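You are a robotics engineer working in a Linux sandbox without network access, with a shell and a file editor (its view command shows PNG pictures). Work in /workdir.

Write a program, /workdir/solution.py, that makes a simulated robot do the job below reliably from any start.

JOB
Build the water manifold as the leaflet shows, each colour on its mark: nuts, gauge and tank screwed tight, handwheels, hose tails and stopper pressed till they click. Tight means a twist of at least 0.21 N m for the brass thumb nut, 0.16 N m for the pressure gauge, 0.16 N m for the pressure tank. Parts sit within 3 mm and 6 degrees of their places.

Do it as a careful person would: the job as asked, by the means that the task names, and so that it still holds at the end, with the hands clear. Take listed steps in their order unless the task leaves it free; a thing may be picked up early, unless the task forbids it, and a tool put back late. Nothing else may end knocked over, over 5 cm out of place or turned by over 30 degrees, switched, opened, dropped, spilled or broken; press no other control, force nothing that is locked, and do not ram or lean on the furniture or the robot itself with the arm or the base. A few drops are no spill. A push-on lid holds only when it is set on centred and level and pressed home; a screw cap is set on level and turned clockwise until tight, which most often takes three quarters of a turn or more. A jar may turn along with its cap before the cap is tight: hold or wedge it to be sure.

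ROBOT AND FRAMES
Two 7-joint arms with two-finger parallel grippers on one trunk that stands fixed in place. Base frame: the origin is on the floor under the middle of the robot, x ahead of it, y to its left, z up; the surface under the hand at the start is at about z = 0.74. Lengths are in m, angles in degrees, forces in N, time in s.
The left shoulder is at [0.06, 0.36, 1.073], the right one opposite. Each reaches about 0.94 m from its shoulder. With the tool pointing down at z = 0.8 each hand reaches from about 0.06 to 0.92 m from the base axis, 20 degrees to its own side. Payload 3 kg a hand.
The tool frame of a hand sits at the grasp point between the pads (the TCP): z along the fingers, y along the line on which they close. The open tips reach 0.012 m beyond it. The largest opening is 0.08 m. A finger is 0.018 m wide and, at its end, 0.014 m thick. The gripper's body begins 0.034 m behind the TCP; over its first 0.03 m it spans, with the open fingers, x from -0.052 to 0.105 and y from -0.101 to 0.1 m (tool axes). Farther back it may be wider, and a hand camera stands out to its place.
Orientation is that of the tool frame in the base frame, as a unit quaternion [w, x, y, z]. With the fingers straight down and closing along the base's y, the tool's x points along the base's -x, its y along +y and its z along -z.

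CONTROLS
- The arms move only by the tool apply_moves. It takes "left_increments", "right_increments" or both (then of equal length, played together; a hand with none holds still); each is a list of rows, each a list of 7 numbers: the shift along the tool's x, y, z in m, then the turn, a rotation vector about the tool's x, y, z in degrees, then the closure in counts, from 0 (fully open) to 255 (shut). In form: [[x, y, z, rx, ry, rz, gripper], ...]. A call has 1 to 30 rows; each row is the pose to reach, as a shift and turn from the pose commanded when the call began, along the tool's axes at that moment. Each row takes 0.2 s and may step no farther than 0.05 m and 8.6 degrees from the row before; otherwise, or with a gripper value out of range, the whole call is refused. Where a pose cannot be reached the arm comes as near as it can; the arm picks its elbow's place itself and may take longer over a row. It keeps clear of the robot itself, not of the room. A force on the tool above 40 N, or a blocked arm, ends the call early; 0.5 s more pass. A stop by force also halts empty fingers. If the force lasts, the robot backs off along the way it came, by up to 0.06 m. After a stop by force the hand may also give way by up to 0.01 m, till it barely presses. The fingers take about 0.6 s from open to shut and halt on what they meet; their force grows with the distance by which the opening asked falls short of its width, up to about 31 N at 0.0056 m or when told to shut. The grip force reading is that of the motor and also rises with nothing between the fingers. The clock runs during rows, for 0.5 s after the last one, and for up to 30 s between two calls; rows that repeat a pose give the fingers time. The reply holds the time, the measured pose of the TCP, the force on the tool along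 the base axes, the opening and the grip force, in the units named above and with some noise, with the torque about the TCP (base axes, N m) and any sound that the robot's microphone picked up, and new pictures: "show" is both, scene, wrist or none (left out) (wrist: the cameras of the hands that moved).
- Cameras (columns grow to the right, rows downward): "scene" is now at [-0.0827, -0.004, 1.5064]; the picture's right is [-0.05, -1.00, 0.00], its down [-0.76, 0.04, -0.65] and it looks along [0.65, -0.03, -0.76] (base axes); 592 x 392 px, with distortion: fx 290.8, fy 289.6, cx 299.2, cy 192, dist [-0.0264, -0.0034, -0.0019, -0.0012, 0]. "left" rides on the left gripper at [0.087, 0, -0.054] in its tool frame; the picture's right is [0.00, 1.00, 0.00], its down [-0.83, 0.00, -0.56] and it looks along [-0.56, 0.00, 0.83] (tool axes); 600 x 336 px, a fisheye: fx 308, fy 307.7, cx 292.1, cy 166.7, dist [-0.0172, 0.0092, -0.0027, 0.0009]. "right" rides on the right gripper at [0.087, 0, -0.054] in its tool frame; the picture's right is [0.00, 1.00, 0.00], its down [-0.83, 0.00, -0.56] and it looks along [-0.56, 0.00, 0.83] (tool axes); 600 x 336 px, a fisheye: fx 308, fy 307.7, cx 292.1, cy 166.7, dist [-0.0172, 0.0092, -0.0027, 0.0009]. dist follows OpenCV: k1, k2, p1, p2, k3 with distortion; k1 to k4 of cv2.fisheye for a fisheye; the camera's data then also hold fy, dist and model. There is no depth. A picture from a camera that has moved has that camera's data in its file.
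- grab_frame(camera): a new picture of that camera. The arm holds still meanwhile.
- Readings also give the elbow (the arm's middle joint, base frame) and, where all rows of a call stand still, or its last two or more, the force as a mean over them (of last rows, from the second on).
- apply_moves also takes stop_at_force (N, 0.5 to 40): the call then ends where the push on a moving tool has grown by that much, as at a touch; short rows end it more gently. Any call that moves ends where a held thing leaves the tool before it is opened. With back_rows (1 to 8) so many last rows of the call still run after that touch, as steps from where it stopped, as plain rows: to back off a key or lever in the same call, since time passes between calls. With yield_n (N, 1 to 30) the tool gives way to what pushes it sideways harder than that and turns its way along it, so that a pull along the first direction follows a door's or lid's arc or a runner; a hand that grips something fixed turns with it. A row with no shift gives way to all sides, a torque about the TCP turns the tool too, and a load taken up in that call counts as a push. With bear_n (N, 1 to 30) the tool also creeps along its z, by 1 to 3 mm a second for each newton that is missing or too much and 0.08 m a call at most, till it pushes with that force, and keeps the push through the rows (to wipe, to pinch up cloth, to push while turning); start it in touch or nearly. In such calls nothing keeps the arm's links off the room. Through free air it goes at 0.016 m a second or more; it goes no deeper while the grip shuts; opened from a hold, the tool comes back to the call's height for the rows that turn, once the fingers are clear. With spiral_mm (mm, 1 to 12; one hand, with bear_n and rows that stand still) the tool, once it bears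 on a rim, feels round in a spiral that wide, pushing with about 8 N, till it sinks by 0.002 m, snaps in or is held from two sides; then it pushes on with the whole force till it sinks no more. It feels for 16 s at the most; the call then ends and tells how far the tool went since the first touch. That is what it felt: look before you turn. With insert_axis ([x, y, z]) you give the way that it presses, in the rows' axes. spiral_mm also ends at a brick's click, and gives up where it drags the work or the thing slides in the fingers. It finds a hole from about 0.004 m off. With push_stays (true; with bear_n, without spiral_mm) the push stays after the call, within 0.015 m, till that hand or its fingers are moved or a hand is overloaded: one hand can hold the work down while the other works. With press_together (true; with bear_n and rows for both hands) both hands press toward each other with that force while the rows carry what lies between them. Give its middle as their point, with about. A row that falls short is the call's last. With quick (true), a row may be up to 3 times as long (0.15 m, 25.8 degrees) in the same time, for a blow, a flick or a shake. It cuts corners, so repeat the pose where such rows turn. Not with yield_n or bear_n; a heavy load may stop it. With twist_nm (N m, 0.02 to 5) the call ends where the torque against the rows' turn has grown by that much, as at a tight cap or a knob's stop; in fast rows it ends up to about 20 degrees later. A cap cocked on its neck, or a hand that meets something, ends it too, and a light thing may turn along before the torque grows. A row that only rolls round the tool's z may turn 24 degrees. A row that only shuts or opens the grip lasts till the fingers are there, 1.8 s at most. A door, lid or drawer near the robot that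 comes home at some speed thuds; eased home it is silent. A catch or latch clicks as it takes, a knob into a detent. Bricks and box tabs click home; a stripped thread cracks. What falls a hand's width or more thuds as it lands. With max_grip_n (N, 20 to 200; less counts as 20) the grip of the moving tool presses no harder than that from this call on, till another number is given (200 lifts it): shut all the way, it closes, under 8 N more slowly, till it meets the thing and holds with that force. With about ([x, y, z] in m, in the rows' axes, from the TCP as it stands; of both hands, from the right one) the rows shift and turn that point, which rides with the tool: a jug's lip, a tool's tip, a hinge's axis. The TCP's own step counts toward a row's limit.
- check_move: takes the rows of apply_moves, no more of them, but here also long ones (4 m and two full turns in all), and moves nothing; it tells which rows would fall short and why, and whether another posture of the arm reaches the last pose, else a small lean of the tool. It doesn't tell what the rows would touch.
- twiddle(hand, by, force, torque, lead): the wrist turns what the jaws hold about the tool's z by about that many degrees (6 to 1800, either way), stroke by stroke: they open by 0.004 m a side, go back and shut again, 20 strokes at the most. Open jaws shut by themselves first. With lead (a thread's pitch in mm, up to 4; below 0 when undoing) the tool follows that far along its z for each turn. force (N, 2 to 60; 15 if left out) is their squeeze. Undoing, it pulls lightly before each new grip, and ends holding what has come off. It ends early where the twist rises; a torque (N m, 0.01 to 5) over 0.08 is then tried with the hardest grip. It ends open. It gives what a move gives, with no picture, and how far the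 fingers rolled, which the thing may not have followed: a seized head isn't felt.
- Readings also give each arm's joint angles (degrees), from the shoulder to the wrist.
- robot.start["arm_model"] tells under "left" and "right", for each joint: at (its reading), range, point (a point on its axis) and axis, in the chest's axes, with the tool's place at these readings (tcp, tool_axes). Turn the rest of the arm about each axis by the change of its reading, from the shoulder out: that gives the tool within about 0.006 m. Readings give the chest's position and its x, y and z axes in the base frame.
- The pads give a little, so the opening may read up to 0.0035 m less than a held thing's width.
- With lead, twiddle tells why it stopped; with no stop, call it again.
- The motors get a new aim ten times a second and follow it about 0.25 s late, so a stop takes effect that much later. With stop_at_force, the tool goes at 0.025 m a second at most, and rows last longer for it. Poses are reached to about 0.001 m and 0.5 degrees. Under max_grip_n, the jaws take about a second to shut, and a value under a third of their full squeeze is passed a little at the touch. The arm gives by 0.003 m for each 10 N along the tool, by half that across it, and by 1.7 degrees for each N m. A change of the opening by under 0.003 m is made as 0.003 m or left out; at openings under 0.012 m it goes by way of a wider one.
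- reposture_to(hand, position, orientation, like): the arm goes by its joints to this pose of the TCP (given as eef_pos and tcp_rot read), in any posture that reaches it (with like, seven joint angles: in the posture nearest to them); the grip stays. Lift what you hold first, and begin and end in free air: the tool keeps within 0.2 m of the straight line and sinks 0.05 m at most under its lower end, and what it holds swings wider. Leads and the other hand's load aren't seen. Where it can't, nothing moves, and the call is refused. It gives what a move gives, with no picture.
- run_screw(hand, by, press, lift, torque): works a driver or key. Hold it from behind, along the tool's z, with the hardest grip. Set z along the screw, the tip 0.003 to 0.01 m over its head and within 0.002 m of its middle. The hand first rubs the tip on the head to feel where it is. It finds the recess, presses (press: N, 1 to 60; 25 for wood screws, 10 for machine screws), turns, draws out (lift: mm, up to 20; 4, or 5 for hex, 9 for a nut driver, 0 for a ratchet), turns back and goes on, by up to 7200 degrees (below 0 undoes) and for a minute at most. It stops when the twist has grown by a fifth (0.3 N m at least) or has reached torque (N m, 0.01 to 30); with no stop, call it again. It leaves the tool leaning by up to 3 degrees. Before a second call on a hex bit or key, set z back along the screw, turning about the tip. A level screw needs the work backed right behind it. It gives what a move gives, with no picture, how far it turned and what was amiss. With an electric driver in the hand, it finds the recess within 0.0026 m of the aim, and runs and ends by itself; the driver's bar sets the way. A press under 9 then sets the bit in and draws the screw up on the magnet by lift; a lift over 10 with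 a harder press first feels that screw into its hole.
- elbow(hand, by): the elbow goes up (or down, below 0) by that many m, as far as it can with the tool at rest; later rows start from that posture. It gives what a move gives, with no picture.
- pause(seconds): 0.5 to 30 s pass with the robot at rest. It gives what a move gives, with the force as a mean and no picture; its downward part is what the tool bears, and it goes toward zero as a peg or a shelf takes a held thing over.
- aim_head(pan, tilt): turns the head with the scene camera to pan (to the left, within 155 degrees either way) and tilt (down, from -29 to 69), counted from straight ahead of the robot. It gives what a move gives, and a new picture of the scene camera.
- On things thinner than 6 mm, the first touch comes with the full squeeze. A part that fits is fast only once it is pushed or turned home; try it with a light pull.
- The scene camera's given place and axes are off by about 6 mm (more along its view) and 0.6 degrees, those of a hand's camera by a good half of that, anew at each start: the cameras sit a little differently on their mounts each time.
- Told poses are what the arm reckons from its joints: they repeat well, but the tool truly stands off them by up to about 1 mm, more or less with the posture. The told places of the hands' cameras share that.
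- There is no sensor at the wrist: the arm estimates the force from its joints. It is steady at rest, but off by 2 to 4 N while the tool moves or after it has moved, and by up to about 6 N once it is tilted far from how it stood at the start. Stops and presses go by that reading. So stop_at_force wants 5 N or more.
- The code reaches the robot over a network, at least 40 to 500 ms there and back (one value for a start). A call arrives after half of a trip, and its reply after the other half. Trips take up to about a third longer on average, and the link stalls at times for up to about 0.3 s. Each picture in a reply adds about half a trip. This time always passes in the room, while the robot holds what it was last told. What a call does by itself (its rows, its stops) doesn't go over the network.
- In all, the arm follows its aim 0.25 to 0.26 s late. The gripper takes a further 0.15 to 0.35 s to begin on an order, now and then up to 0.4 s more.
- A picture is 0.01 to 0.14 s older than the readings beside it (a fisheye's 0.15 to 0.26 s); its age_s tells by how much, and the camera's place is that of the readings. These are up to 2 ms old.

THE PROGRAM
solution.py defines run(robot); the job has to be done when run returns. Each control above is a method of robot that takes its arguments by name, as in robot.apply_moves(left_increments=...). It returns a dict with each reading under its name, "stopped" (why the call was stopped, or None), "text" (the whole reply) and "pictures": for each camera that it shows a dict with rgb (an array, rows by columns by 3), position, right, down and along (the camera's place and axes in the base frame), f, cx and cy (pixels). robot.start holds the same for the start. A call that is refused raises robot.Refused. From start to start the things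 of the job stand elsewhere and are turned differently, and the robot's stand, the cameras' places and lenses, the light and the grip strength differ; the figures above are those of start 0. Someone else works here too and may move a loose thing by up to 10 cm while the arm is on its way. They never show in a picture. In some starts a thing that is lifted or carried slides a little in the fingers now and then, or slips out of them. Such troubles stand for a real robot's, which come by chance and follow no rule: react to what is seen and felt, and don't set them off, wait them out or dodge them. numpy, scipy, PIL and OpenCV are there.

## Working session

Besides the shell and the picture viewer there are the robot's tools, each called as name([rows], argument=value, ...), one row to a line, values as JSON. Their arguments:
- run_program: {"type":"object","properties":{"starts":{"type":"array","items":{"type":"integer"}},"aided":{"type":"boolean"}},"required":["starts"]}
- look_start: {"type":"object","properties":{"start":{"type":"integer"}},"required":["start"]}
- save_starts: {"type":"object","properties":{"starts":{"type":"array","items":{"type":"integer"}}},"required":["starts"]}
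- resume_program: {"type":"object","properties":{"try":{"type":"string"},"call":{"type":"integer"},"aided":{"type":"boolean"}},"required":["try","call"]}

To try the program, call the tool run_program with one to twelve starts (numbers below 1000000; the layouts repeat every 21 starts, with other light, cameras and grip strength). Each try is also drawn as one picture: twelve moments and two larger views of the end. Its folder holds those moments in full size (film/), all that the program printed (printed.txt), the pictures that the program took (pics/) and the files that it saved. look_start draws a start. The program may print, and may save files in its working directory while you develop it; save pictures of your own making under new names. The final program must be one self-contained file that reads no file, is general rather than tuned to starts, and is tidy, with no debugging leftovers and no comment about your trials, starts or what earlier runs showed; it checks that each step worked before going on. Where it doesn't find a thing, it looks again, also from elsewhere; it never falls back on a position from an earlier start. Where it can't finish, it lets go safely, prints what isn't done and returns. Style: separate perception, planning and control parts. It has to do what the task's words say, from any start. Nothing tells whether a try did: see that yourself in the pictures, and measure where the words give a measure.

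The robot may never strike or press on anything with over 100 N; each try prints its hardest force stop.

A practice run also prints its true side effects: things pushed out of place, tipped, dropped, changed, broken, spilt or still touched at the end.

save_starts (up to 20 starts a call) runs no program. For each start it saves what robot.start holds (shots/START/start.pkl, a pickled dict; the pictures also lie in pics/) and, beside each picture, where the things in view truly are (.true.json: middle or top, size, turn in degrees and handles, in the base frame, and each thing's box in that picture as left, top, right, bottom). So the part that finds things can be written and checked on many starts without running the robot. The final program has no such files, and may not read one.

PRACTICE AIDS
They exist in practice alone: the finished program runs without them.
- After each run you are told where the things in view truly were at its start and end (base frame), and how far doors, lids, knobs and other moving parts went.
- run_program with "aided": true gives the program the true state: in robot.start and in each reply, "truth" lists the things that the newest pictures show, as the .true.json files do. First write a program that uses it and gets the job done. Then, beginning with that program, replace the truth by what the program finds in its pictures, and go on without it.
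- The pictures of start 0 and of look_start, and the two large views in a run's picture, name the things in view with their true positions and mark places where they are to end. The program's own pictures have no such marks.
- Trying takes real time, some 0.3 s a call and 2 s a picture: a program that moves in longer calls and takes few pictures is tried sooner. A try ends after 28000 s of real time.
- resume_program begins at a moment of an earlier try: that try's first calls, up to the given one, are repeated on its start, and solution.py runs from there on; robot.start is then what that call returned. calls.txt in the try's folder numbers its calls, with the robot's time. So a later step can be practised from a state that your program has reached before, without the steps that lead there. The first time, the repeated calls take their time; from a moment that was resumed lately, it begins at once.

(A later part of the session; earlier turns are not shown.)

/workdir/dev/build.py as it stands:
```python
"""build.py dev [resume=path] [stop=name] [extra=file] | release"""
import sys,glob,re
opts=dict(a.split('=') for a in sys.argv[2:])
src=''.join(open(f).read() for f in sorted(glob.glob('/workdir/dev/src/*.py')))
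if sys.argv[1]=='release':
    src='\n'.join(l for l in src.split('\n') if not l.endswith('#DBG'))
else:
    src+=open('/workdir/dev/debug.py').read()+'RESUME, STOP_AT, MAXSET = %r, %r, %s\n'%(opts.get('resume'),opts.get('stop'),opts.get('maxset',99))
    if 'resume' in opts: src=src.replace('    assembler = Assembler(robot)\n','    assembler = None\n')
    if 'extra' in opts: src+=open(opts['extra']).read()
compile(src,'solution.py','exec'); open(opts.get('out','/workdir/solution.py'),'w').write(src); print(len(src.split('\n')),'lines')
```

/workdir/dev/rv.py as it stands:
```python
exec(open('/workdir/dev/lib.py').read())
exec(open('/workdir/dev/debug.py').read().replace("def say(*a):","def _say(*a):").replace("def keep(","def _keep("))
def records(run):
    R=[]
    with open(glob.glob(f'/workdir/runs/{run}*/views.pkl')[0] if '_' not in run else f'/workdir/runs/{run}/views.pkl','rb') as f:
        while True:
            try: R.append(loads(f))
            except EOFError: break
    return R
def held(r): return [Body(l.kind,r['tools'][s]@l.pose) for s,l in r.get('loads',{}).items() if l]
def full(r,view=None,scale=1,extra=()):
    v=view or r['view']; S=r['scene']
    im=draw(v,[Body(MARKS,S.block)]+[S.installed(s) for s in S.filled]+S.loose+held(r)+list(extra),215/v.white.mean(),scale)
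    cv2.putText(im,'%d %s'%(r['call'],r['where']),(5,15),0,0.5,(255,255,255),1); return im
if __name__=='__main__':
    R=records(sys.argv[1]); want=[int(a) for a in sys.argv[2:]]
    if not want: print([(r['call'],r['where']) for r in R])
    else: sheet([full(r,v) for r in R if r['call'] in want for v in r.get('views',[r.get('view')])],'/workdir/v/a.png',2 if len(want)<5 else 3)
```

run_program(starts=[25,38,51,59,63,47,33,40,42,68,58,67], aided=true)

```text
start 25: the program ran to its end; ended at 97 s after 48 calls; force stops 0; side effects: none; picture: runs/022_start25/film.png
truly, at the start (base frame, m): manifold block middle [0.605, -0.11, 0.789], turned -90.0 degrees; valve cartridge middle [0.793, -0.495, 0.755], turned 86.0 degrees; valve cartridge middle [0.747, -0.425, 0.779], turned 167.0 degrees; valve cartridge middle [0.522, 0.285, 0.779], turned 89.0 degrees; valve cartridge middle [0.633, 0.108, 0.779], turned -141.0 degrees; keeper plate middle [0.475, -0.11, 0.759], turned -90.0 degrees; valve handwheel middle [0.418, -0.411, 0.753], turned 44.0 degrees; hose tail middle [0.69, -0.43, 0.759], turned -168.0 degrees; valve handwheel middle [0.499, -0.45, 0.756], turned -145.0 degrees; hose tail middle [0.503, -0.306, 0.759], turned 179.0 degrees; valve handwheel middle [0.449, 0.284, 0.756], turned 72.0 degrees; hose tail middle [0.412, 0.027, 0.75], turned 88.0 degrees; valve handwheel middle [0.474, 0.089, 0.756], turned -6.0 degrees; blanking stopper middle [0.57, 0.292, 0.758], turned -176.0 degrees; brass thumb nut middle [0.625, 0.183, 0.757], turned -93.0 degrees; brass thumb nut middle [0.597, -0.491, 0.757], turned -130.0 degrees
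truly, at the end (base frame, m): manifold block middle [0.605, -0.11, 0.789], turned -90.0 degrees; valve cartridge middle [0.793, -0.495, 0.755], turned 86.0 degrees; valve cartridge middle [0.747, -0.425, 0.779], turned 167.0 degrees; valve cartridge middle [0.522, 0.285, 0.779], turned 89.0 degrees; valve cartridge middle [0.633, 0.108, 0.779], turned -141.0 degrees; keeper plate middle [0.475, -0.11, 0.759], turned -90.0 degrees; valve handwheel middle [0.418, -0.411, 0.753], turned 44.0 degrees; hose tail middle [0.69, -0.43, 0.759], turned -168.0 degrees; valve handwheel middle [0.499, -0.45, 0.756], turned -145.0 degrees; hose tail middle [0.503, -0.306, 0.759], turned 179.0 degrees; valve handwheel middle [0.449, 0.284, 0.756], turned 72.0 degrees; hose tail middle [0.412, 0.027, 0.75], turned 88.0 degrees; valve handwheel middle [0.474, 0.089, 0.756], turned -6.0 degrees; blanking stopper middle [0.57, 0.292, 0.758], turned -176.0 degrees; brass thumb nut middle [0.625, 0.183, 0.757], turned -93.0 degrees; brass thumb nut middle [0.597, -0.491, 0.757], turned -130.0 degrees
Stopped: stop.
Not done: blue cartridge at -78 mm along the block; blue cartridge at -26 mm along the block; red cartridge at +26 mm along the block; red cartridge at +78 mm along the block; keeper plate at +0 mm along the block; thumb nut at -134 mm along the block; thumb nut at +134 mm along the block; blue hose tail at -78 mm along the block; blue hose tail at -26 mm along the block; red hose tail at +26 mm along the block; blanking stopper at +78 mm along the block; blue handwheel at -78 mm along the block; blue handwheel at -26 mm along the block; red handwheel at +26 mm along the block; red handwheel at +78 mm along the block; pressure gauge at -134 mm along the block; pressure tank at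 +134 mm along the block.

start 38: the program ran to its end; ended at 97 s after 48 calls; force stops 0; side effects: none; picture: runs/022_start38/film.png
truly, at the start (base frame, m): manifold block middle [0.544, -0.023, 0.789], turned 93.0 degrees; valve cartridge middle [0.432, -0.286, 0.779], turned 164.0 degrees; valve cartridge middle [0.557, -0.445, 0.77], turned -164.0 degrees; valve cartridge middle [0.427, 0.389, 0.779], turned 35.0 degrees; valve cartridge middle [0.508, 0.464, 0.755], turned -179.0 degrees; keeper plate middle [0.425, -0.01, 0.759], turned -90.0 degrees; valve handwheel middle [0.447, -0.383, 0.756], turned -19.0 degrees; hose tail middle [0.481, -0.449, 0.751], turned -144.0 degrees; valve handwheel middle [0.361, -0.096, 0.751], turned 158.0 degrees; hose tail middle [0.381, -0.311, 0.759], turned -102.0 degrees; valve handwheel middle [0.445, 0.262, 0.756], turned 55.0 degrees; hose tail middle [0.495, 0.367, 0.759], turned 108.0 degrees; valve handwheel middle [0.596, 0.369, 0.756], turned 120.0 degrees; blanking stopper middle [0.375, 0.139, 0.755], turned 143.0 degrees; brass thumb nut middle [0.541, 0.275, 0.757], turned -57.0 degrees; brass thumb nut middle [0.678, -0.387, 0.757], turned -179.0 degrees
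truly, at the end (base frame, m): manifold block middle [0.544, -0.023, 0.789], turned 93.0 degrees; valve cartridge middle [0.432, -0.286, 0.779], turned 164.0 degrees; valve cartridge middle [0.557, -0.445, 0.77], turned -164.0 degrees; valve cartridge middle [0.427, 0.389, 0.779], turned 35.0 degrees; valve cartridge middle [0.508, 0.464, 0.755], turned -179.0 degrees; keeper plate middle [0.425, -0.01, 0.759], turned -90.0 degrees; valve handwheel middle [0.447, -0.383, 0.756], turned -19.0 degrees; hose tail middle [0.481, -0.449, 0.751], turned -144.0 degrees; valve handwheel middle [0.361, -0.096, 0.751], turned 158.0 degrees; hose tail middle [0.381, -0.311, 0.759], turned -102.0 degrees; valve handwheel middle [0.445, 0.262, 0.756], turned 55.0 degrees; hose tail middle [0.495, 0.367, 0.759], turned 108.0 degrees; valve handwheel middle [0.596, 0.369, 0.756], turned 120.0 degrees; blanking stopper middle [0.375, 0.139, 0.755], turned 143.0 degrees; brass thumb nut middle [0.541, 0.275, 0.757], turned -57.0 degrees; brass thumb nut middle [0.678, -0.387, 0.757], turned -179.0 degrees
Stopped: stop.
Not done: blue cartridge at -78 mm along the block; blue cartridge at -26 mm along the block; red cartridge at +26 mm along the block; red cartridge at +78 mm along the block; keeper plate at +0 mm along the block; thumb nut at -134 mm along the block; thumb nut at +134 mm along the block; blue hose tail at -78 mm along the block; blue hose tail at -26 mm along the block; red hose tail at +26 mm along the block; blanking stopper at +78 mm along the block; blue handwheel at -78 mm along the block; blue handwheel at -26 mm along the block; red handwheel at +26 mm along the block; red handwheel at +78 mm along the block; pressure gauge at -134 mm along the block; pressure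 tank at +134 mm along the block.

start 51: the program ran to its end; ended at 87 s after 47 calls; force stops 0; side effects: none; picture: runs/022_start51/film.png
truly, at the start (base frame, m): manifold block middle [0.612, -0.176, 0.789], turned -89.0 degrees; valve cartridge middle [0.589, -0.501, 0.779], turned -106.0 degrees; valve cartridge middle [0.502, -0.591, 0.779], turned -138.0 degrees; valve cartridge middle [0.638, 0.098, 0.779], turned 106.0 degrees; valve cartridge middle [0.492, 0.145, 0.779], turned -176.0 degrees; keeper plate middle [0.482, -0.178, 0.759], turned -89.0 degrees; valve handwheel middle [0.446, -0.504, 0.756], turned -122.0 degrees; hose tail middle [0.465, -0.363, 0.759], turned -15.0 degrees; valve handwheel middle [0.755, -0.531, 0.756], turned 110.0 degrees; hose tail middle [0.644, -0.566, 0.759], turned -40.0 degrees; valve handwheel middle [0.74, 0.173, 0.756], turned -107.0 degrees; hose tail middle [0.573, 0.062, 0.759], turned 148.0 degrees; valve handwheel middle [0.764, 0.232, 0.753], turned -156.0 degrees; blanking stopper middle [0.715, 0.288, 0.749], turned -128.0 degrees; brass thumb nut middle [0.543, 0.274, 0.748], turned -53.0 degrees; brass thumb nut middle [0.572, -0.592, 0.757], turned 168.0 degrees
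truly, at the end (base frame, m): manifold block middle [0.612, -0.176, 0.789], turned -89.0 degrees; valve cartridge middle [0.589, -0.501, 0.779], turned -106.0 degrees; valve cartridge middle [0.502, -0.591, 0.779], turned -138.0 degrees; valve cartridge middle [0.638, 0.098, 0.779], turned 106.0 degrees; valve cartridge middle [0.492, 0.145, 0.779], turned -176.0 degrees; keeper plate middle [0.482, -0.178, 0.759], turned -89.0 degrees; valve handwheel middle [0.446, -0.504, 0.756], turned -122.0 degrees; hose tail middle [0.465, -0.363, 0.759], turned -15.0 degrees; valve handwheel middle [0.755, -0.531, 0.756], turned 110.0 degrees; hose tail middle [0.644, -0.566, 0.759], turned -40.0 degrees; valve handwheel middle [0.74, 0.173, 0.756], turned -107.0 degrees; hose tail middle [0.573, 0.062, 0.759], turned 148.0 degrees; valve handwheel middle [0.764, 0.232, 0.753], turned -156.0 degrees; blanking stopper middle [0.715, 0.288, 0.749], turned -128.0 degrees; brass thumb nut middle [0.543, 0.274, 0.748], turned -53.0 degrees; brass thumb nut middle [0.572, -0.592, 0.757], turned 168.0 degrees
Stopped: stop.
Not done: blue cartridge at -78 mm along the block; blue cartridge at -26 mm along the block; red cartridge at +26 mm along the block; red cartridge at +78 mm along the block; keeper plate at +0 mm along the block; thumb nut at -134 mm along the block; thumb nut at +134 mm along the block; blue hose tail at -78 mm along the block; blue hose tail at -26 mm along the block; red hose tail at +26 mm along the block; blanking stopper at +78 mm along the block; blue handwheel at -78 mm along the block; blue handwheel at -26 mm along the block; red handwheel at +26 mm along the block; red handwheel at +78 mm along the block; pressure gauge at -134 mm along the block; pressure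 tank at +134 mm along the block.

start 59: the program ran to its end; ended at 96 s after 48 calls; force stops 0; side effects: none; picture: runs/022_start59/film.png
truly, at the start (base frame, m): manifold block middle [0.544, -0.023, 0.789], turned 93.0 degrees; valve cartridge middle [0.432, -0.286, 0.779], turned 164.0 degrees; valve cartridge middle [0.557, -0.445, 0.77], turned -164.0 degrees; valve cartridge middle [0.427, 0.389, 0.779], turned 35.0 degrees; valve cartridge middle [0.508, 0.464, 0.755], turned -179.0 degrees; keeper plate middle [0.425, -0.01, 0.759], turned -90.0 degrees; valve handwheel middle [0.447, -0.383, 0.756], turned -19.0 degrees; hose tail middle [0.481, -0.449, 0.751], turned -144.0 degrees; valve handwheel middle [0.361, -0.096, 0.751], turned 158.0 degrees; hose tail middle [0.381, -0.311, 0.759], turned -102.0 degrees; valve handwheel middle [0.445, 0.262, 0.756], turned 55.0 degrees; hose tail middle [0.495, 0.367, 0.759], turned 108.0 degrees; valve handwheel middle [0.596, 0.369, 0.756], turned 120.0 degrees; blanking stopper middle [0.375, 0.139, 0.755], turned 143.0 degrees; brass thumb nut middle [0.541, 0.275, 0.757], turned -57.0 degrees; brass thumb nut middle [0.678, -0.387, 0.757], turned -179.0 degrees
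truly, at the end (base frame, m): manifold block middle [0.544, -0.023, 0.789], turned 93.0 degrees; valve cartridge middle [0.432, -0.286, 0.779], turned 164.0 degrees; valve cartridge middle [0.557, -0.445, 0.77], turned -164.0 degrees; valve cartridge middle [0.427, 0.389, 0.779], turned 35.0 degrees; valve cartridge middle [0.508, 0.464, 0.755], turned -179.0 degrees; keeper plate middle [0.425, -0.01, 0.759], turned -90.0 degrees; valve handwheel middle [0.447, -0.383, 0.756], turned -19.0 degrees; hose tail middle [0.481, -0.449, 0.751], turned -144.0 degrees; valve handwheel middle [0.361, -0.096, 0.751], turned 158.0 degrees; hose tail middle [0.381, -0.311, 0.759], turned -102.0 degrees; valve handwheel middle [0.445, 0.262, 0.756], turned 55.0 degrees; hose tail middle [0.495, 0.367, 0.759], turned 108.0 degrees; valve handwheel middle [0.596, 0.369, 0.756], turned 120.0 degrees; blanking stopper middle [0.375, 0.139, 0.755], turned 143.0 degrees; brass thumb nut middle [0.541, 0.275, 0.757], turned -57.0 degrees; brass thumb nut middle [0.678, -0.387, 0.757], turned -179.0 degrees
Stopped: stop.
Not done: blue cartridge at -78 mm along the block; blue cartridge at -26 mm along the block; red cartridge at +26 mm along the block; red cartridge at +78 mm along the block; keeper plate at +0 mm along the block; thumb nut at -134 mm along the block; thumb nut at +134 mm along the block; blue hose tail at -78 mm along the block; blue hose tail at -26 mm along the block; red hose tail at +26 mm along the block; blanking stopper at +78 mm along the block; blue handwheel at -78 mm along the block; blue handwheel at -26 mm along the block; red handwheel at +26 mm along the block; red handwheel at +78 mm along the block; pressure gauge at -134 mm along the block; pressure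 tank at +134 mm along the block.

start 63: the program ran to its end; ended at 95 s after 48 calls; force stops 0; side effects: none; picture: runs/022_start63/film.png
truly, at the start (base frame, m): manifold block middle [0.555, -0.01, 0.789], turned -90.0 degrees; valve cartridge middle [0.598, -0.28, 0.779], turned 15.0 degrees; valve cartridge middle [0.409, -0.304, 0.779], turned -122.0 degrees; valve cartridge middle [0.642, 0.422, 0.77], turned 54.0 degrees; valve cartridge middle [0.627, 0.323, 0.779], turned -98.0 degrees; keeper plate middle [0.425, -0.01, 0.759], turned -90.0 degrees; valve handwheel middle [0.369, -0.058, 0.754], turned -102.0 degrees; hose tail middle [0.669, -0.388, 0.759], turned 22.0 degrees; valve handwheel middle [0.448, -0.411, 0.756], turned 99.0 degrees; hose tail middle [0.535, -0.399, 0.759], turned -41.0 degrees; valve handwheel middle [0.464, 0.31, 0.756], turned 65.0 degrees; hose tail middle [0.581, 0.342, 0.76], turned -170.0 degrees; valve handwheel middle [0.383, 0.368, 0.756], turned -165.0 degrees; blanking stopper middle [0.528, 0.436, 0.749], turned -6.0 degrees; brass thumb nut middle [0.715, 0.392, 0.75], turned 178.0 degrees; brass thumb nut middle [0.621, -0.377, 0.757], turned -169.0 degrees
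truly, at the end (base frame, m): manifold block middle [0.555, -0.01, 0.789], turned -90.0 degrees; valve cartridge middle [0.598, -0.28, 0.779], turned 15.0 degrees; valve cartridge middle [0.409, -0.304, 0.779], turned -122.0 degrees; valve cartridge middle [0.642, 0.422, 0.77], turned 54.0 degrees; valve cartridge middle [0.627, 0.323, 0.779], turned -98.0 degrees; keeper plate middle [0.425, -0.01, 0.759], turned -90.0 degrees; valve handwheel middle [0.369, -0.058, 0.754], turned -102.0 degrees; hose tail middle [0.669, -0.388, 0.759], turned 22.0 degrees; valve handwheel middle [0.448, -0.411, 0.756], turned 99.0 degrees; hose tail middle [0.535, -0.399, 0.759], turned -41.0 degrees; valve handwheel middle [0.464, 0.31, 0.756], turned 65.0 degrees; hose tail middle [0.581, 0.342, 0.76], turned -170.0 degrees; valve handwheel middle [0.383, 0.368, 0.756], turned -165.0 degrees; blanking stopper middle [0.528, 0.436, 0.749], turned -6.0 degrees; brass thumb nut middle [0.715, 0.392, 0.75], turned 178.0 degrees; brass thumb nut middle [0.621, -0.377, 0.757], turned -169.0 degrees
Stopped: stop.
Not done: blue cartridge at -78 mm along the block; blue cartridge at -26 mm along the block; red cartridge at +26 mm along the block; red cartridge at +78 mm along the block; keeper plate at +0 mm along the block; thumb nut at -134 mm along the block; thumb nut at +134 mm along the block; blue hose tail at -78 mm along the block; blue hose tail at -26 mm along the block; red hose tail at +26 mm along the block; blanking stopper at +78 mm along the block; blue handwheel at -78 mm along the block; blue handwheel at -26 mm along the block; red handwheel at +26 mm along the block; red handwheel at +78 mm along the block; pressure gauge at -134 mm along the block; pressure tank at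 +134 mm along the block.

start 47: the program ran to its end; ended at 96 s after 48 calls; force stops 0; side effects: none; picture: runs/022_start47/film.png
truly, at the start (base frame, m): manifold block middle [0.515, 0.012, 0.789], turned -90.0 degrees; valve cartridge middle [0.315, -0.167, 0.77], turned -7.0 degrees; valve cartridge middle [0.635, -0.365, 0.779], turned -65.0 degrees; valve cartridge middle [0.649, 0.417, 0.779], turned 75.0 degrees; valve cartridge middle [0.377, 0.214, 0.779], turned -101.0 degrees; keeper plate middle [0.385, 0.012, 0.759], turned -90.0 degrees; valve handwheel middle [0.461, -0.415, 0.753], turned 71.0 degrees; hose tail middle [0.348, -0.331, 0.759], turned -5.0 degrees; valve handwheel middle [0.311, -0.262, 0.748], turned 87.0 degrees; hose tail middle [0.314, -0.385, 0.751], turned 129.0 degrees; valve handwheel middle [0.396, 0.404, 0.756], turned 123.0 degrees; hose tail middle [0.32, 0.085, 0.751], turned 116.0 degrees; valve handwheel middle [0.543, 0.422, 0.756], turned -1.0 degrees; blanking stopper middle [0.538, 0.294, 0.758], turned -137.0 degrees; brass thumb nut middle [0.553, 0.362, 0.757], turned 111.0 degrees; brass thumb nut middle [0.418, -0.347, 0.757], turned -3.0 degrees
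truly, at the end (base frame, m): manifold block middle [0.515, 0.012, 0.789], turned -90.0 degrees; valve cartridge middle [0.315, -0.167, 0.77], turned -7.0 degrees; valve cartridge middle [0.635, -0.365, 0.779], turned -65.0 degrees; valve cartridge middle [0.649, 0.417, 0.779], turned 75.0 degrees; valve cartridge middle [0.377, 0.214, 0.779], turned -101.0 degrees; keeper plate middle [0.385, 0.012, 0.759], turned -90.0 degrees; valve handwheel middle [0.461, -0.415, 0.753], turned 71.0 degrees; hose tail middle [0.348, -0.331, 0.759], turned -5.0 degrees; valve handwheel middle [0.311, -0.262, 0.748], turned 87.0 degrees; hose tail middle [0.314, -0.385, 0.751], turned 129.0 degrees; valve handwheel middle [0.396, 0.404, 0.756], turned 123.0 degrees; hose tail middle [0.32, 0.085, 0.751], turned 116.0 degrees; valve handwheel middle [0.543, 0.422, 0.756], turned -1.0 degrees; blanking stopper middle [0.538, 0.294, 0.758], turned -137.0 degrees; brass thumb nut middle [0.553, 0.362, 0.757], turned 111.0 degrees; brass thumb nut middle [0.418, -0.347, 0.757], turned -3.0 degrees
Stopped: stop.
Not done: blue cartridge at -78 mm along the block; blue cartridge at -26 mm along the block; red cartridge at +26 mm along the block; red cartridge at +78 mm along the block; keeper plate at +0 mm along the block; thumb nut at -134 mm along the block; thumb nut at +134 mm along the block; blue hose tail at -78 mm along the block; blue hose tail at -26 mm along the block; red hose tail at +26 mm along the block; blanking stopper at +78 mm along the block; blue handwheel at -78 mm along the block; blue handwheel at -26 mm along the block; red handwheel at +26 mm along the block; red handwheel at +78 mm along the block; pressure gauge at -134 mm along the block; pressure tank at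 +134 mm along the block.

start 33: the program ran to its end; ended at 89 s after 48 calls; force stops 0; side effects: none; picture: runs/022_start33/film.png
truly, at the start (base frame, m): manifold block middle [0.505, -0.01, 0.789], turned -90.0 degrees; valve cartridge middle [0.522, -0.407, 0.779], turned 25.0 degrees; valve cartridge middle [0.545, -0.309, 0.779], turned 147.0 degrees; valve cartridge middle [0.47, 0.366, 0.779], turned -66.0 degrees; valve cartridge middle [0.594, 0.312, 0.779], turned 97.0 degrees; keeper plate middle [0.375, -0.01, 0.759], turned -90.0 degrees; valve handwheel middle [0.316, -0.287, 0.752], turned -76.0 degrees; hose tail middle [0.36, -0.4, 0.759], turned 51.0 degrees; valve handwheel middle [0.441, -0.315, 0.756], turned 6.0 degrees; hose tail middle [0.422, -0.42, 0.759], turned 28.0 degrees; valve handwheel middle [0.314, 0.086, 0.752], turned -132.0 degrees; hose tail middle [0.407, 0.249, 0.759], turned -48.0 degrees; valve handwheel middle [0.43, 0.421, 0.752], turned 91.0 degrees; blanking stopper middle [0.473, 0.251, 0.758], turned 175.0 degrees; brass thumb nut middle [0.52, 0.365, 0.757], turned -84.0 degrees; brass thumb nut middle [0.459, -0.242, 0.757], turned 92.0 degrees
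truly, at the end (base frame, m): manifold block middle [0.505, -0.01, 0.789], turned -90.0 degrees; valve cartridge middle [0.522, -0.407, 0.779], turned 25.0 degrees; valve cartridge middle [0.545, -0.309, 0.779], turned 147.0 degrees; valve cartridge middle [0.47, 0.366, 0.779], turned -66.0 degrees; valve cartridge middle [0.594, 0.312, 0.779], turned 97.0 degrees; keeper plate middle [0.375, -0.01, 0.759], turned -90.0 degrees; valve handwheel middle [0.316, -0.287, 0.752], turned -76.0 degrees; hose tail middle [0.36, -0.4, 0.759], turned 51.0 degrees; valve handwheel middle [0.441, -0.315, 0.756], turned 6.0 degrees; hose tail middle [0.422, -0.42, 0.759], turned 28.0 degrees; valve handwheel middle [0.314, 0.086, 0.752], turned -132.0 degrees; hose tail middle [0.407, 0.249, 0.759], turned -48.0 degrees; valve handwheel middle [0.43, 0.421, 0.752], turned 91.0 degrees; blanking stopper middle [0.473, 0.251, 0.758], turned 175.0 degrees; brass thumb nut middle [0.52, 0.365, 0.757], turned -84.0 degrees; brass thumb nut middle [0.459, -0.242, 0.757], turned 92.0 degrees
Stopped: stop.
Not done: blue cartridge at -78 mm along the block; blue cartridge at -26 mm along the block; red cartridge at +26 mm along the block; red cartridge at +78 mm along the block; keeper plate at +0 mm along the block; thumb nut at -134 mm along the block; thumb nut at +134 mm along the block; blue hose tail at -78 mm along the block; blue hose tail at -26 mm along the block; red hose tail at +26 mm along the block; blanking stopper at +78 mm along the block; blue handwheel at -78 mm along the block; blue handwheel at -26 mm along the block; red handwheel at +26 mm along the block; red handwheel at +78 mm along the block; pressure gauge at -134 mm along the block; pressure tank at +134 mm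 along the block.

start 40: the program ran to its end; ended at 111 s after 49 calls; force stops 0; side effects: none; picture: runs/022_start40/film.png
truly, at the start (base frame, m): manifold block middle [0.497, -0.087, 0.789], turned -90.0 degrees; valve cartridge middle [0.515, -0.5, 0.779], turned 49.0 degrees; valve cartridge middle [0.526, -0.312, 0.779], turned -49.0 degrees; valve cartridge middle [0.41, 0.145, 0.779], turned 33.0 degrees; valve cartridge middle [0.476, 0.311, 0.779], turned 171.0 degrees; keeper plate middle [0.367, -0.086, 0.759], turned -90.0 degrees; valve handwheel middle [0.327, -0.274, 0.756], turned -62.0 degrees; hose tail middle [0.325, -0.141, 0.759], turned 19.0 degrees; valve handwheel middle [0.467, -0.305, 0.756], turned -85.0 degrees; hose tail middle [0.57, -0.473, 0.759], turned 95.0 degrees; valve handwheel middle [0.438, 0.243, 0.756], turned 41.0 degrees; hose tail middle [0.373, 0.199, 0.759], turned -130.0 degrees; valve handwheel middle [0.311, 0.094, 0.753], turned 102.0 degrees; blanking stopper middle [0.501, 0.204, 0.758], turned 94.0 degrees; brass thumb nut middle [0.331, 0.313, 0.757], turned 48.0 degrees; brass thumb nut middle [0.621, -0.473, 0.757], turned 133.0 degrees
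truly, at the end (base frame, m): manifold block middle [0.497, -0.087, 0.789], turned -90.0 degrees; valve cartridge middle [0.515, -0.5, 0.779], turned 49.0 degrees; valve cartridge middle [0.526, -0.312, 0.779], turned -49.0 degrees; valve cartridge middle [0.41, 0.145, 0.779], turned 33.0 degrees; valve cartridge middle [0.476, 0.311, 0.779], turned 171.0 degrees; keeper plate middle [0.367, -0.086, 0.759], turned -90.0 degrees; valve handwheel middle [0.327, -0.274, 0.756], turned -62.0 degrees; hose tail middle [0.325, -0.141, 0.759], turned 19.0 degrees; valve handwheel middle [0.467, -0.305, 0.756], turned -85.0 degrees; hose tail middle [0.57, -0.473, 0.759], turned 95.0 degrees; valve handwheel middle [0.438, 0.243, 0.756], turned 41.0 degrees; hose tail middle [0.373, 0.199, 0.759], turned -130.0 degrees; valve handwheel middle [0.311, 0.094, 0.753], turned 102.0 degrees; blanking stopper middle [0.501, 0.204, 0.758], turned 94.0 degrees; brass thumb nut middle [0.331, 0.313, 0.757], turned 48.0 degrees; brass thumb nut middle [0.621, -0.473, 0.757], turned 133.0 degrees
Stopped: stop.
Not done: blue cartridge at -78 mm along the block; blue cartridge at -26 mm along the block; red cartridge at +26 mm along the block; red cartridge at +78 mm along the block; keeper plate at +0 mm along the block; thumb nut at -134 mm along the block; thumb nut at +134 mm along the block; blue hose tail at -78 mm along the block; blue hose tail at -26 mm along the block; red hose tail at +26 mm along the block; blanking stopper at +78 mm along the block; blue handwheel at -78 mm along the block; blue handwheel at -26 mm along the block; red handwheel at +26 mm along the block; red handwheel at +78 mm along the block; pressure gauge at -134 mm along the block; pressure tank at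 +134 mm along the block.

start 42: the program ran to its end; ended at 107 s after 48 calls; force stops 0; side effects: none; picture: runs/022_start42/film.png
truly, at the start (base frame, m): manifold block middle [0.555, -0.01, 0.789], turned -90.0 degrees; valve cartridge middle [0.598, -0.28, 0.779], turned 15.0 degrees; valve cartridge middle [0.409, -0.304, 0.779], turned -122.0 degrees; valve cartridge middle [0.642, 0.422, 0.77], turned 54.0 degrees; valve cartridge middle [0.627, 0.323, 0.779], turned -98.0 degrees; keeper plate middle [0.425, -0.01, 0.759], turned -90.0 degrees; valve handwheel middle [0.369, -0.058, 0.754], turned -102.0 degrees; hose tail middle [0.669, -0.388, 0.759], turned 22.0 degrees; valve handwheel middle [0.448, -0.411, 0.756], turned 99.0 degrees; hose tail middle [0.535, -0.399, 0.759], turned -41.0 degrees; valve handwheel middle [0.464, 0.31, 0.756], turned 65.0 degrees; hose tail middle [0.581, 0.342, 0.76], turned -170.0 degrees; valve handwheel middle [0.383, 0.368, 0.756], turned -165.0 degrees; blanking stopper middle [0.528, 0.436, 0.749], turned -6.0 degrees; brass thumb nut middle [0.715, 0.392, 0.75], turned 178.0 degrees; brass thumb nut middle [0.621, -0.377, 0.757], turned -169.0 degrees
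truly, at the end (base frame, m): manifold block middle [0.555, -0.01, 0.789], turned -90.0 degrees; valve cartridge middle [0.598, -0.28, 0.779], turned 15.0 degrees; valve cartridge middle [0.409, -0.304, 0.779], turned -122.0 degrees; valve cartridge middle [0.642, 0.422, 0.77], turned 54.0 degrees; valve cartridge middle [0.627, 0.323, 0.779], turned -98.0 degrees; keeper plate middle [0.425, -0.01, 0.759], turned -90.0 degrees; valve handwheel middle [0.369, -0.058, 0.754], turned -102.0 degrees; hose tail middle [0.669, -0.388, 0.759], turned 22.0 degrees; valve handwheel middle [0.448, -0.411, 0.756], turned 99.0 degrees; hose tail middle [0.535, -0.399, 0.759], turned -41.0 degrees; valve handwheel middle [0.464, 0.31, 0.756], turned 65.0 degrees; hose tail middle [0.581, 0.342, 0.76], turned -170.0 degrees; valve handwheel middle [0.383, 0.368, 0.756], turned -165.0 degrees; blanking stopper middle [0.528, 0.436, 0.749], turned -6.0 degrees; brass thumb nut middle [0.715, 0.392, 0.75], turned 178.0 degrees; brass thumb nut middle [0.621, -0.377, 0.757], turned -169.0 degrees
Stopped: stop.
Not done: blue cartridge at -78 mm along the block; blue cartridge at -26 mm along the block; red cartridge at +26 mm along the block; red cartridge at +78 mm along the block; keeper plate at +0 mm along the block; thumb nut at -134 mm along the block; thumb nut at +134 mm along the block; blue hose tail at -78 mm along the block; blue hose tail at -26 mm along the block; red hose tail at +26 mm along the block; blanking stopper at +78 mm along the block; blue handwheel at -78 mm along the block; blue handwheel at -26 mm along the block; red handwheel at +26 mm along the block; red handwheel at +78 mm along the block; pressure gauge at -134 mm along the block; pressure tank at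 +134 mm along the block.

start 68: the program ran to its end; ended at 91 s after 48 calls; force stops 0; side effects: none; picture: runs/022_start68/film.png
truly, at the start (base frame, m): manifold block middle [0.515, 0.012, 0.789], turned -90.0 degrees; valve cartridge middle [0.315, -0.167, 0.77], turned -7.0 degrees; valve cartridge middle [0.635, -0.365, 0.779], turned -65.0 degrees; valve cartridge middle [0.649, 0.417, 0.779], turned 75.0 degrees; valve cartridge middle [0.377, 0.213, 0.779], turned -101.0 degrees; keeper plate middle [0.385, 0.012, 0.759], turned -90.0 degrees; valve handwheel middle [0.461, -0.416, 0.753], turned 71.0 degrees; hose tail middle [0.348, -0.332, 0.759], turned -5.0 degrees; valve handwheel middle [0.311, -0.262, 0.748], turned 87.0 degrees; hose tail middle [0.314, -0.385, 0.751], turned 129.0 degrees; valve handwheel middle [0.396, 0.404, 0.756], turned 123.0 degrees; hose tail middle [0.32, 0.085, 0.751], turned 116.0 degrees; valve handwheel middle [0.543, 0.422, 0.756], turned -1.0 degrees; blanking stopper middle [0.538, 0.293, 0.758], turned -137.0 degrees; brass thumb nut middle [0.553, 0.361, 0.757], turned 111.0 degrees; brass thumb nut middle [0.418, -0.347, 0.757], turned -3.0 degrees
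truly, at the end (base frame, m): manifold block middle [0.515, 0.012, 0.789], turned -90.0 degrees; valve cartridge middle [0.315, -0.167, 0.77], turned -7.0 degrees; valve cartridge middle [0.635, -0.365, 0.779], turned -65.0 degrees; valve cartridge middle [0.649, 0.417, 0.779], turned 75.0 degrees; valve cartridge middle [0.377, 0.213, 0.779], turned -101.0 degrees; keeper plate middle [0.385, 0.012, 0.759], turned -90.0 degrees; valve handwheel middle [0.461, -0.416, 0.753], turned 71.0 degrees; hose tail middle [0.348, -0.332, 0.759], turned -5.0 degrees; valve handwheel middle [0.311, -0.262, 0.748], turned 87.0 degrees; hose tail middle [0.314, -0.385, 0.751], turned 129.0 degrees; valve handwheel middle [0.396, 0.404, 0.756], turned 123.0 degrees; hose tail middle [0.32, 0.085, 0.751], turned 116.0 degrees; valve handwheel middle [0.543, 0.422, 0.756], turned -1.0 degrees; blanking stopper middle [0.538, 0.293, 0.758], turned -137.0 degrees; brass thumb nut middle [0.553, 0.361, 0.757], turned 111.0 degrees; brass thumb nut middle [0.418, -0.347, 0.757], turned -3.0 degrees
Stopped: stop.
Not done: blue cartridge at -78 mm along the block; blue cartridge at -26 mm along the block; red cartridge at +26 mm along the block; red cartridge at +78 mm along the block; keeper plate at +0 mm along the block; thumb nut at -134 mm along the block; thumb nut at +134 mm along the block; blue hose tail at -78 mm along the block; blue hose tail at -26 mm along the block; red hose tail at +26 mm along the block; blanking stopper at +78 mm along the block; blue handwheel at -78 mm along the block; blue handwheel at -26 mm along the block; red handwheel at +26 mm along the block; red handwheel at +78 mm along the block; pressure gauge at -134 mm along the block; pressure tank at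 +134 mm along the block.

start 58: the program ran to its end; ended at 97 s after 48 calls; force stops 0; side effects: none; picture: runs/022_start58/film.png
truly, at the start (base frame, m): manifold block middle [0.442, -0.024, 0.789], turned -90.0 degrees; valve cartridge middle [0.577, -0.495, 0.756], turned -88.0 degrees; valve cartridge middle [0.29, -0.219, 0.779], turned -32.0 degrees; valve cartridge middle [0.651, 0.316, 0.755], turned 85.0 degrees; valve cartridge middle [0.55, 0.373, 0.779], turned -16.0 degrees; keeper plate middle [0.312, -0.024, 0.759], turned -90.0 degrees; valve handwheel middle [0.502, -0.451, 0.753], turned 141.0 degrees; hose tail middle [0.483, -0.291, 0.759], turned -15.0 degrees; valve handwheel middle [0.461, -0.242, 0.756], turned -21.0 degrees; hose tail middle [0.464, -0.392, 0.759], turned -91.0 degrees; valve handwheel middle [0.328, 0.183, 0.756], turned 167.0 degrees; hose tail middle [0.272, 0.165, 0.76], turned -141.0 degrees; valve handwheel middle [0.336, 0.278, 0.756], turned -164.0 degrees; blanking stopper middle [0.277, 0.362, 0.758], turned -90.0 degrees; brass thumb nut middle [0.478, 0.352, 0.757], turned 100.0 degrees; brass thumb nut middle [0.311, -0.412, 0.757], turned -158.0 degrees
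truly, at the end (base frame, m): manifold block middle [0.442, -0.024, 0.789], turned -90.0 degrees; valve cartridge middle [0.577, -0.495, 0.756], turned -88.0 degrees; valve cartridge middle [0.29, -0.219, 0.779], turned -32.0 degrees; valve cartridge middle [0.651, 0.316, 0.755], turned 85.0 degrees; valve cartridge middle [0.55, 0.373, 0.779], turned -16.0 degrees; keeper plate middle [0.312, -0.024, 0.759], turned -90.0 degrees; valve handwheel middle [0.502, -0.451, 0.753], turned 141.0 degrees; hose tail middle [0.483, -0.291, 0.759], turned -15.0 degrees; valve handwheel middle [0.461, -0.242, 0.756], turned -21.0 degrees; hose tail middle [0.464, -0.392, 0.759], turned -91.0 degrees; valve handwheel middle [0.328, 0.183, 0.756], turned 167.0 degrees; hose tail middle [0.272, 0.165, 0.76], turned -141.0 degrees; valve handwheel middle [0.336, 0.278, 0.756], turned -164.0 degrees; blanking stopper middle [0.277, 0.362, 0.758], turned -90.0 degrees; brass thumb nut middle [0.478, 0.352, 0.757], turned 100.0 degrees; brass thumb nut middle [0.311, -0.412, 0.757], turned -158.0 degrees
Stopped: stop.
Not done: blue cartridge at -78 mm along the block; blue cartridge at -26 mm along the block; red cartridge at +26 mm along the block; red cartridge at +78 mm along the block; keeper plate at +0 mm along the block; thumb nut at -134 mm along the block; thumb nut at +134 mm along the block; blue hose tail at -78 mm along the block; blue hose tail at -26 mm along the block; red hose tail at +26 mm along the block; blanking stopper at +78 mm along the block; blue handwheel at -78 mm along the block; blue handwheel at -26 mm along the block; red handwheel at +26 mm along the block; red handwheel at +78 mm along the block; pressure gauge at -134 mm along the block; pressure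 tank at +134 mm along the block.

start 67: the program ran to its end; ended at 90 s after 48 calls; force stops 0; side effects: none; picture: runs/022_start67/film.png
truly, at the start (base frame, m): manifold block middle [0.605, -0.11, 0.789], turned -90.0 degrees; valve cartridge middle [0.793, -0.495, 0.755], turned 86.0 degrees; valve cartridge middle [0.747, -0.425, 0.779], turned 167.0 degrees; valve cartridge middle [0.522, 0.285, 0.779], turned 89.0 degrees; valve cartridge middle [0.633, 0.108, 0.779], turned -141.0 degrees; keeper plate middle [0.475, -0.11, 0.759], turned -90.0 degrees; valve handwheel middle [0.418, -0.411, 0.753], turned 44.0 degrees; hose tail middle [0.69, -0.43, 0.759], turned -168.0 degrees; valve handwheel middle [0.499, -0.45, 0.756], turned -145.0 degrees; hose tail middle [0.503, -0.306, 0.759], turned 179.0 degrees; valve handwheel middle [0.449, 0.284, 0.756], turned 72.0 degrees; hose tail middle [0.412, 0.027, 0.75], turned 88.0 degrees; valve handwheel middle [0.474, 0.089, 0.756], turned -6.0 degrees; blanking stopper middle [0.57, 0.292, 0.758], turned -176.0 degrees; brass thumb nut middle [0.625, 0.183, 0.757], turned -93.0 degrees; brass thumb nut middle [0.597, -0.491, 0.757], turned -130.0 degrees
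truly, at the end (base frame, m): manifold block middle [0.605, -0.11, 0.789], turned -90.0 degrees; valve cartridge middle [0.793, -0.495, 0.755], turned 86.0 degrees; valve cartridge middle [0.747, -0.425, 0.779], turned 167.0 degrees; valve cartridge middle [0.522, 0.285, 0.779], turned 89.0 degrees; valve cartridge middle [0.633, 0.108, 0.779], turned -141.0 degrees; keeper plate middle [0.475, -0.11, 0.759], turned -90.0 degrees; valve handwheel middle [0.418, -0.411, 0.753], turned 44.0 degrees; hose tail middle [0.69, -0.43, 0.759], turned -168.0 degrees; valve handwheel middle [0.499, -0.45, 0.756], turned -145.0 degrees; hose tail middle [0.503, -0.306, 0.759], turned 179.0 degrees; valve handwheel middle [0.449, 0.284, 0.756], turned 72.0 degrees; hose tail middle [0.412, 0.027, 0.75], turned 88.0 degrees; valve handwheel middle [0.474, 0.089, 0.756], turned -6.0 degrees; blanking stopper middle [0.57, 0.292, 0.758], turned -176.0 degrees; brass thumb nut middle [0.625, 0.183, 0.757], turned -93.0 degrees; brass thumb nut middle [0.597, -0.491, 0.757], turned -130.0 degrees
Stopped: stop.
Not done: blue cartridge at -78 mm along the block; blue cartridge at -26 mm along the block; red cartridge at +26 mm along the block; red cartridge at +78 mm along the block; keeper plate at +0 mm along the block; thumb nut at -134 mm along the block; thumb nut at +134 mm along the block; blue hose tail at -78 mm along the block; blue hose tail at -26 mm along the block; red hose tail at +26 mm along the block; blanking stopper at +78 mm along the block; blue handwheel at -78 mm along the block; blue handwheel at -26 mm along the block; red handwheel at +26 mm along the block; red handwheel at +78 mm along the block; pressure gauge at -134 mm along the block; pressure tank at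 +134 mm along the block.
```

```bash
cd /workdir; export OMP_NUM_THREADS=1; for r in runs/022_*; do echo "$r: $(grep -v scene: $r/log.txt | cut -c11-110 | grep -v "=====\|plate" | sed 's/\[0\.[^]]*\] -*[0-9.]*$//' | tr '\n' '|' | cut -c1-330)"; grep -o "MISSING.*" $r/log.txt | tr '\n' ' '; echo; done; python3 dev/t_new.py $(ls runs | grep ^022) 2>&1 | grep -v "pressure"
```

```text
runs/022_start25:  block 0.65| fingers left [ 1.28  0.   -0.78]| fingers right [0.12 0.   0.31]| survey agreement 0.94 [ 0.61 -0.11  0.8 ] -89.88259024331504| board 0.59| leaflet 0.8|
MISSING [] 
runs/022_start33:  block 0.58| fingers left [-2.73  0.   -0.91]| fingers right [-1.38  0.   -0.31]| survey agreement 0.97 [ 0.51 -0.01  0.8 ] -90.06995363204378| board 0.6| leaflet 0.71|
MISSING [] 
runs/022_start38:  block 0.6| fingers left [ 1.49  0.   -0.3 ]| fingers right [-0.33  0.   -0.21]| survey agreement 0.97 [ 0.54 -0.02  0.8 ] 93.14698362430975| board 0.53| leaflet 0.67|
MISSING [] 
runs/022_start40:  block 0.61| fingers left [-1.56  0.    0.53]| fingers right [-0.31  0.    1.5 ]| survey agreement 0.97 [ 0.5  -0.09  0.8 ] -90.49611447236231| board 0.59| leaflet 0.87|
MISSING [] 
runs/022_start42:  block 0.56| fingers left [-2.21  0.   -0.01]| fingers right [-0.37  0.    1.15]| survey agreement 0.98 [ 0.56 -0.01  0.8 ] -90.1447281146195| board 0.64| leaflet 0.76|
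MISSING [] 
runs/022_start47:  block 0.57| fingers left [1.84 0.   0.23]| fingers right [0.48 0.   0.82]| survey agreement 0.93 | board 0.4| leaflet 0.62|
MISSING [] 
runs/022_start51:  block 0.65|    check: left hand would fall short: row 8, 9 (row 8: the arm is stretched; short by 0.007 m and 3| SETBACK in looking the arm cannot get there| fingers left [-2.3   0.   -1.12]| fingers right [-0.9   0.    1.28]| survey agreement 0.92 [ 0.61 -0.18  0.8 ] -89.59968139364632| board 0.47| leaflet 0.82|
MISSING [] 
runs/022_start58:  block 0.56| fingers left [-2.48  0.   -0.15]| fingers right [-0.84  0.    0.75]| survey agreement 0.95 [ 0.44 -0.02  0.8 ] -90.17125150853352| board 0.5| leaflet 0.86|
MISSING [] 
runs/022_start59:  block 0.67| fingers left [0.82 0.   0.22]| fingers right [-0.15  0.    0.36]| survey agreement 0.97 [ 0.54 -0.02  0.8 ] 93.37585075300441| board 0.6| leaflet 0.71|
MISSING [] 
runs/022_start63:  block 0.64| fingers left [-1.99  0.   -0.31]| fingers right [-0.76  0.   -0.54]| survey agreement 0.95 [ 0.56 -0.01  0.8 ] -90.08102282000497| board 0.6| leaflet 0.74|
MISSING [] 
runs/022_start67:  block 0.62| fingers left [-1.53  0.   -0.92]| fingers right [-0.84  0.    0.44]| survey agreement 0.97 [ 0.61 -0.11  0.8 ] -90.07421383403701| board 0.63| leaflet 0.82|
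MISSING [] 
runs/022_start68:  block 0.57| fingers left [-1.56  0.   -0.58]| fingers right [-0.39  0.    0.93]| survey agreement 0.96 | board 0.59| leaflet 0.79|
MISSING [] 
== 022_start25 missing []
== 022_start33 missing []
== 022_start38 missing []
== 022_start40 missing []
== 022_start42 missing []
== 022_start47 missing []
    thumb nut d=[-2.8  1.  -0.4] tilt 0/0 yaw -173/111
    red cartridge d=[-3.   1.4  0.2] tilt 0/0 yaw -159/75
    blanking stopper d=[-3.   0.1  0.6] tilt 79/82 yaw 51/-137
== 022_start51 missing []
== 022_start58 missing []
== 022_start59 missing []
    red cartridge d=[-3.  -0.8  0.3] tilt 0/0 yaw -120/35
    red cartridge d=[-3.2 -0.2 -0. ] tilt 82/81 yaw 86/-179
== 022_start63 missing []
== 022_start67 missing []
== 022_start68 missing []
```

```bash
cd /workdir; python3 dev/build.py dev maxset=10; cp -r dev/src dev/src_v23
```

```text
2365 lines
```

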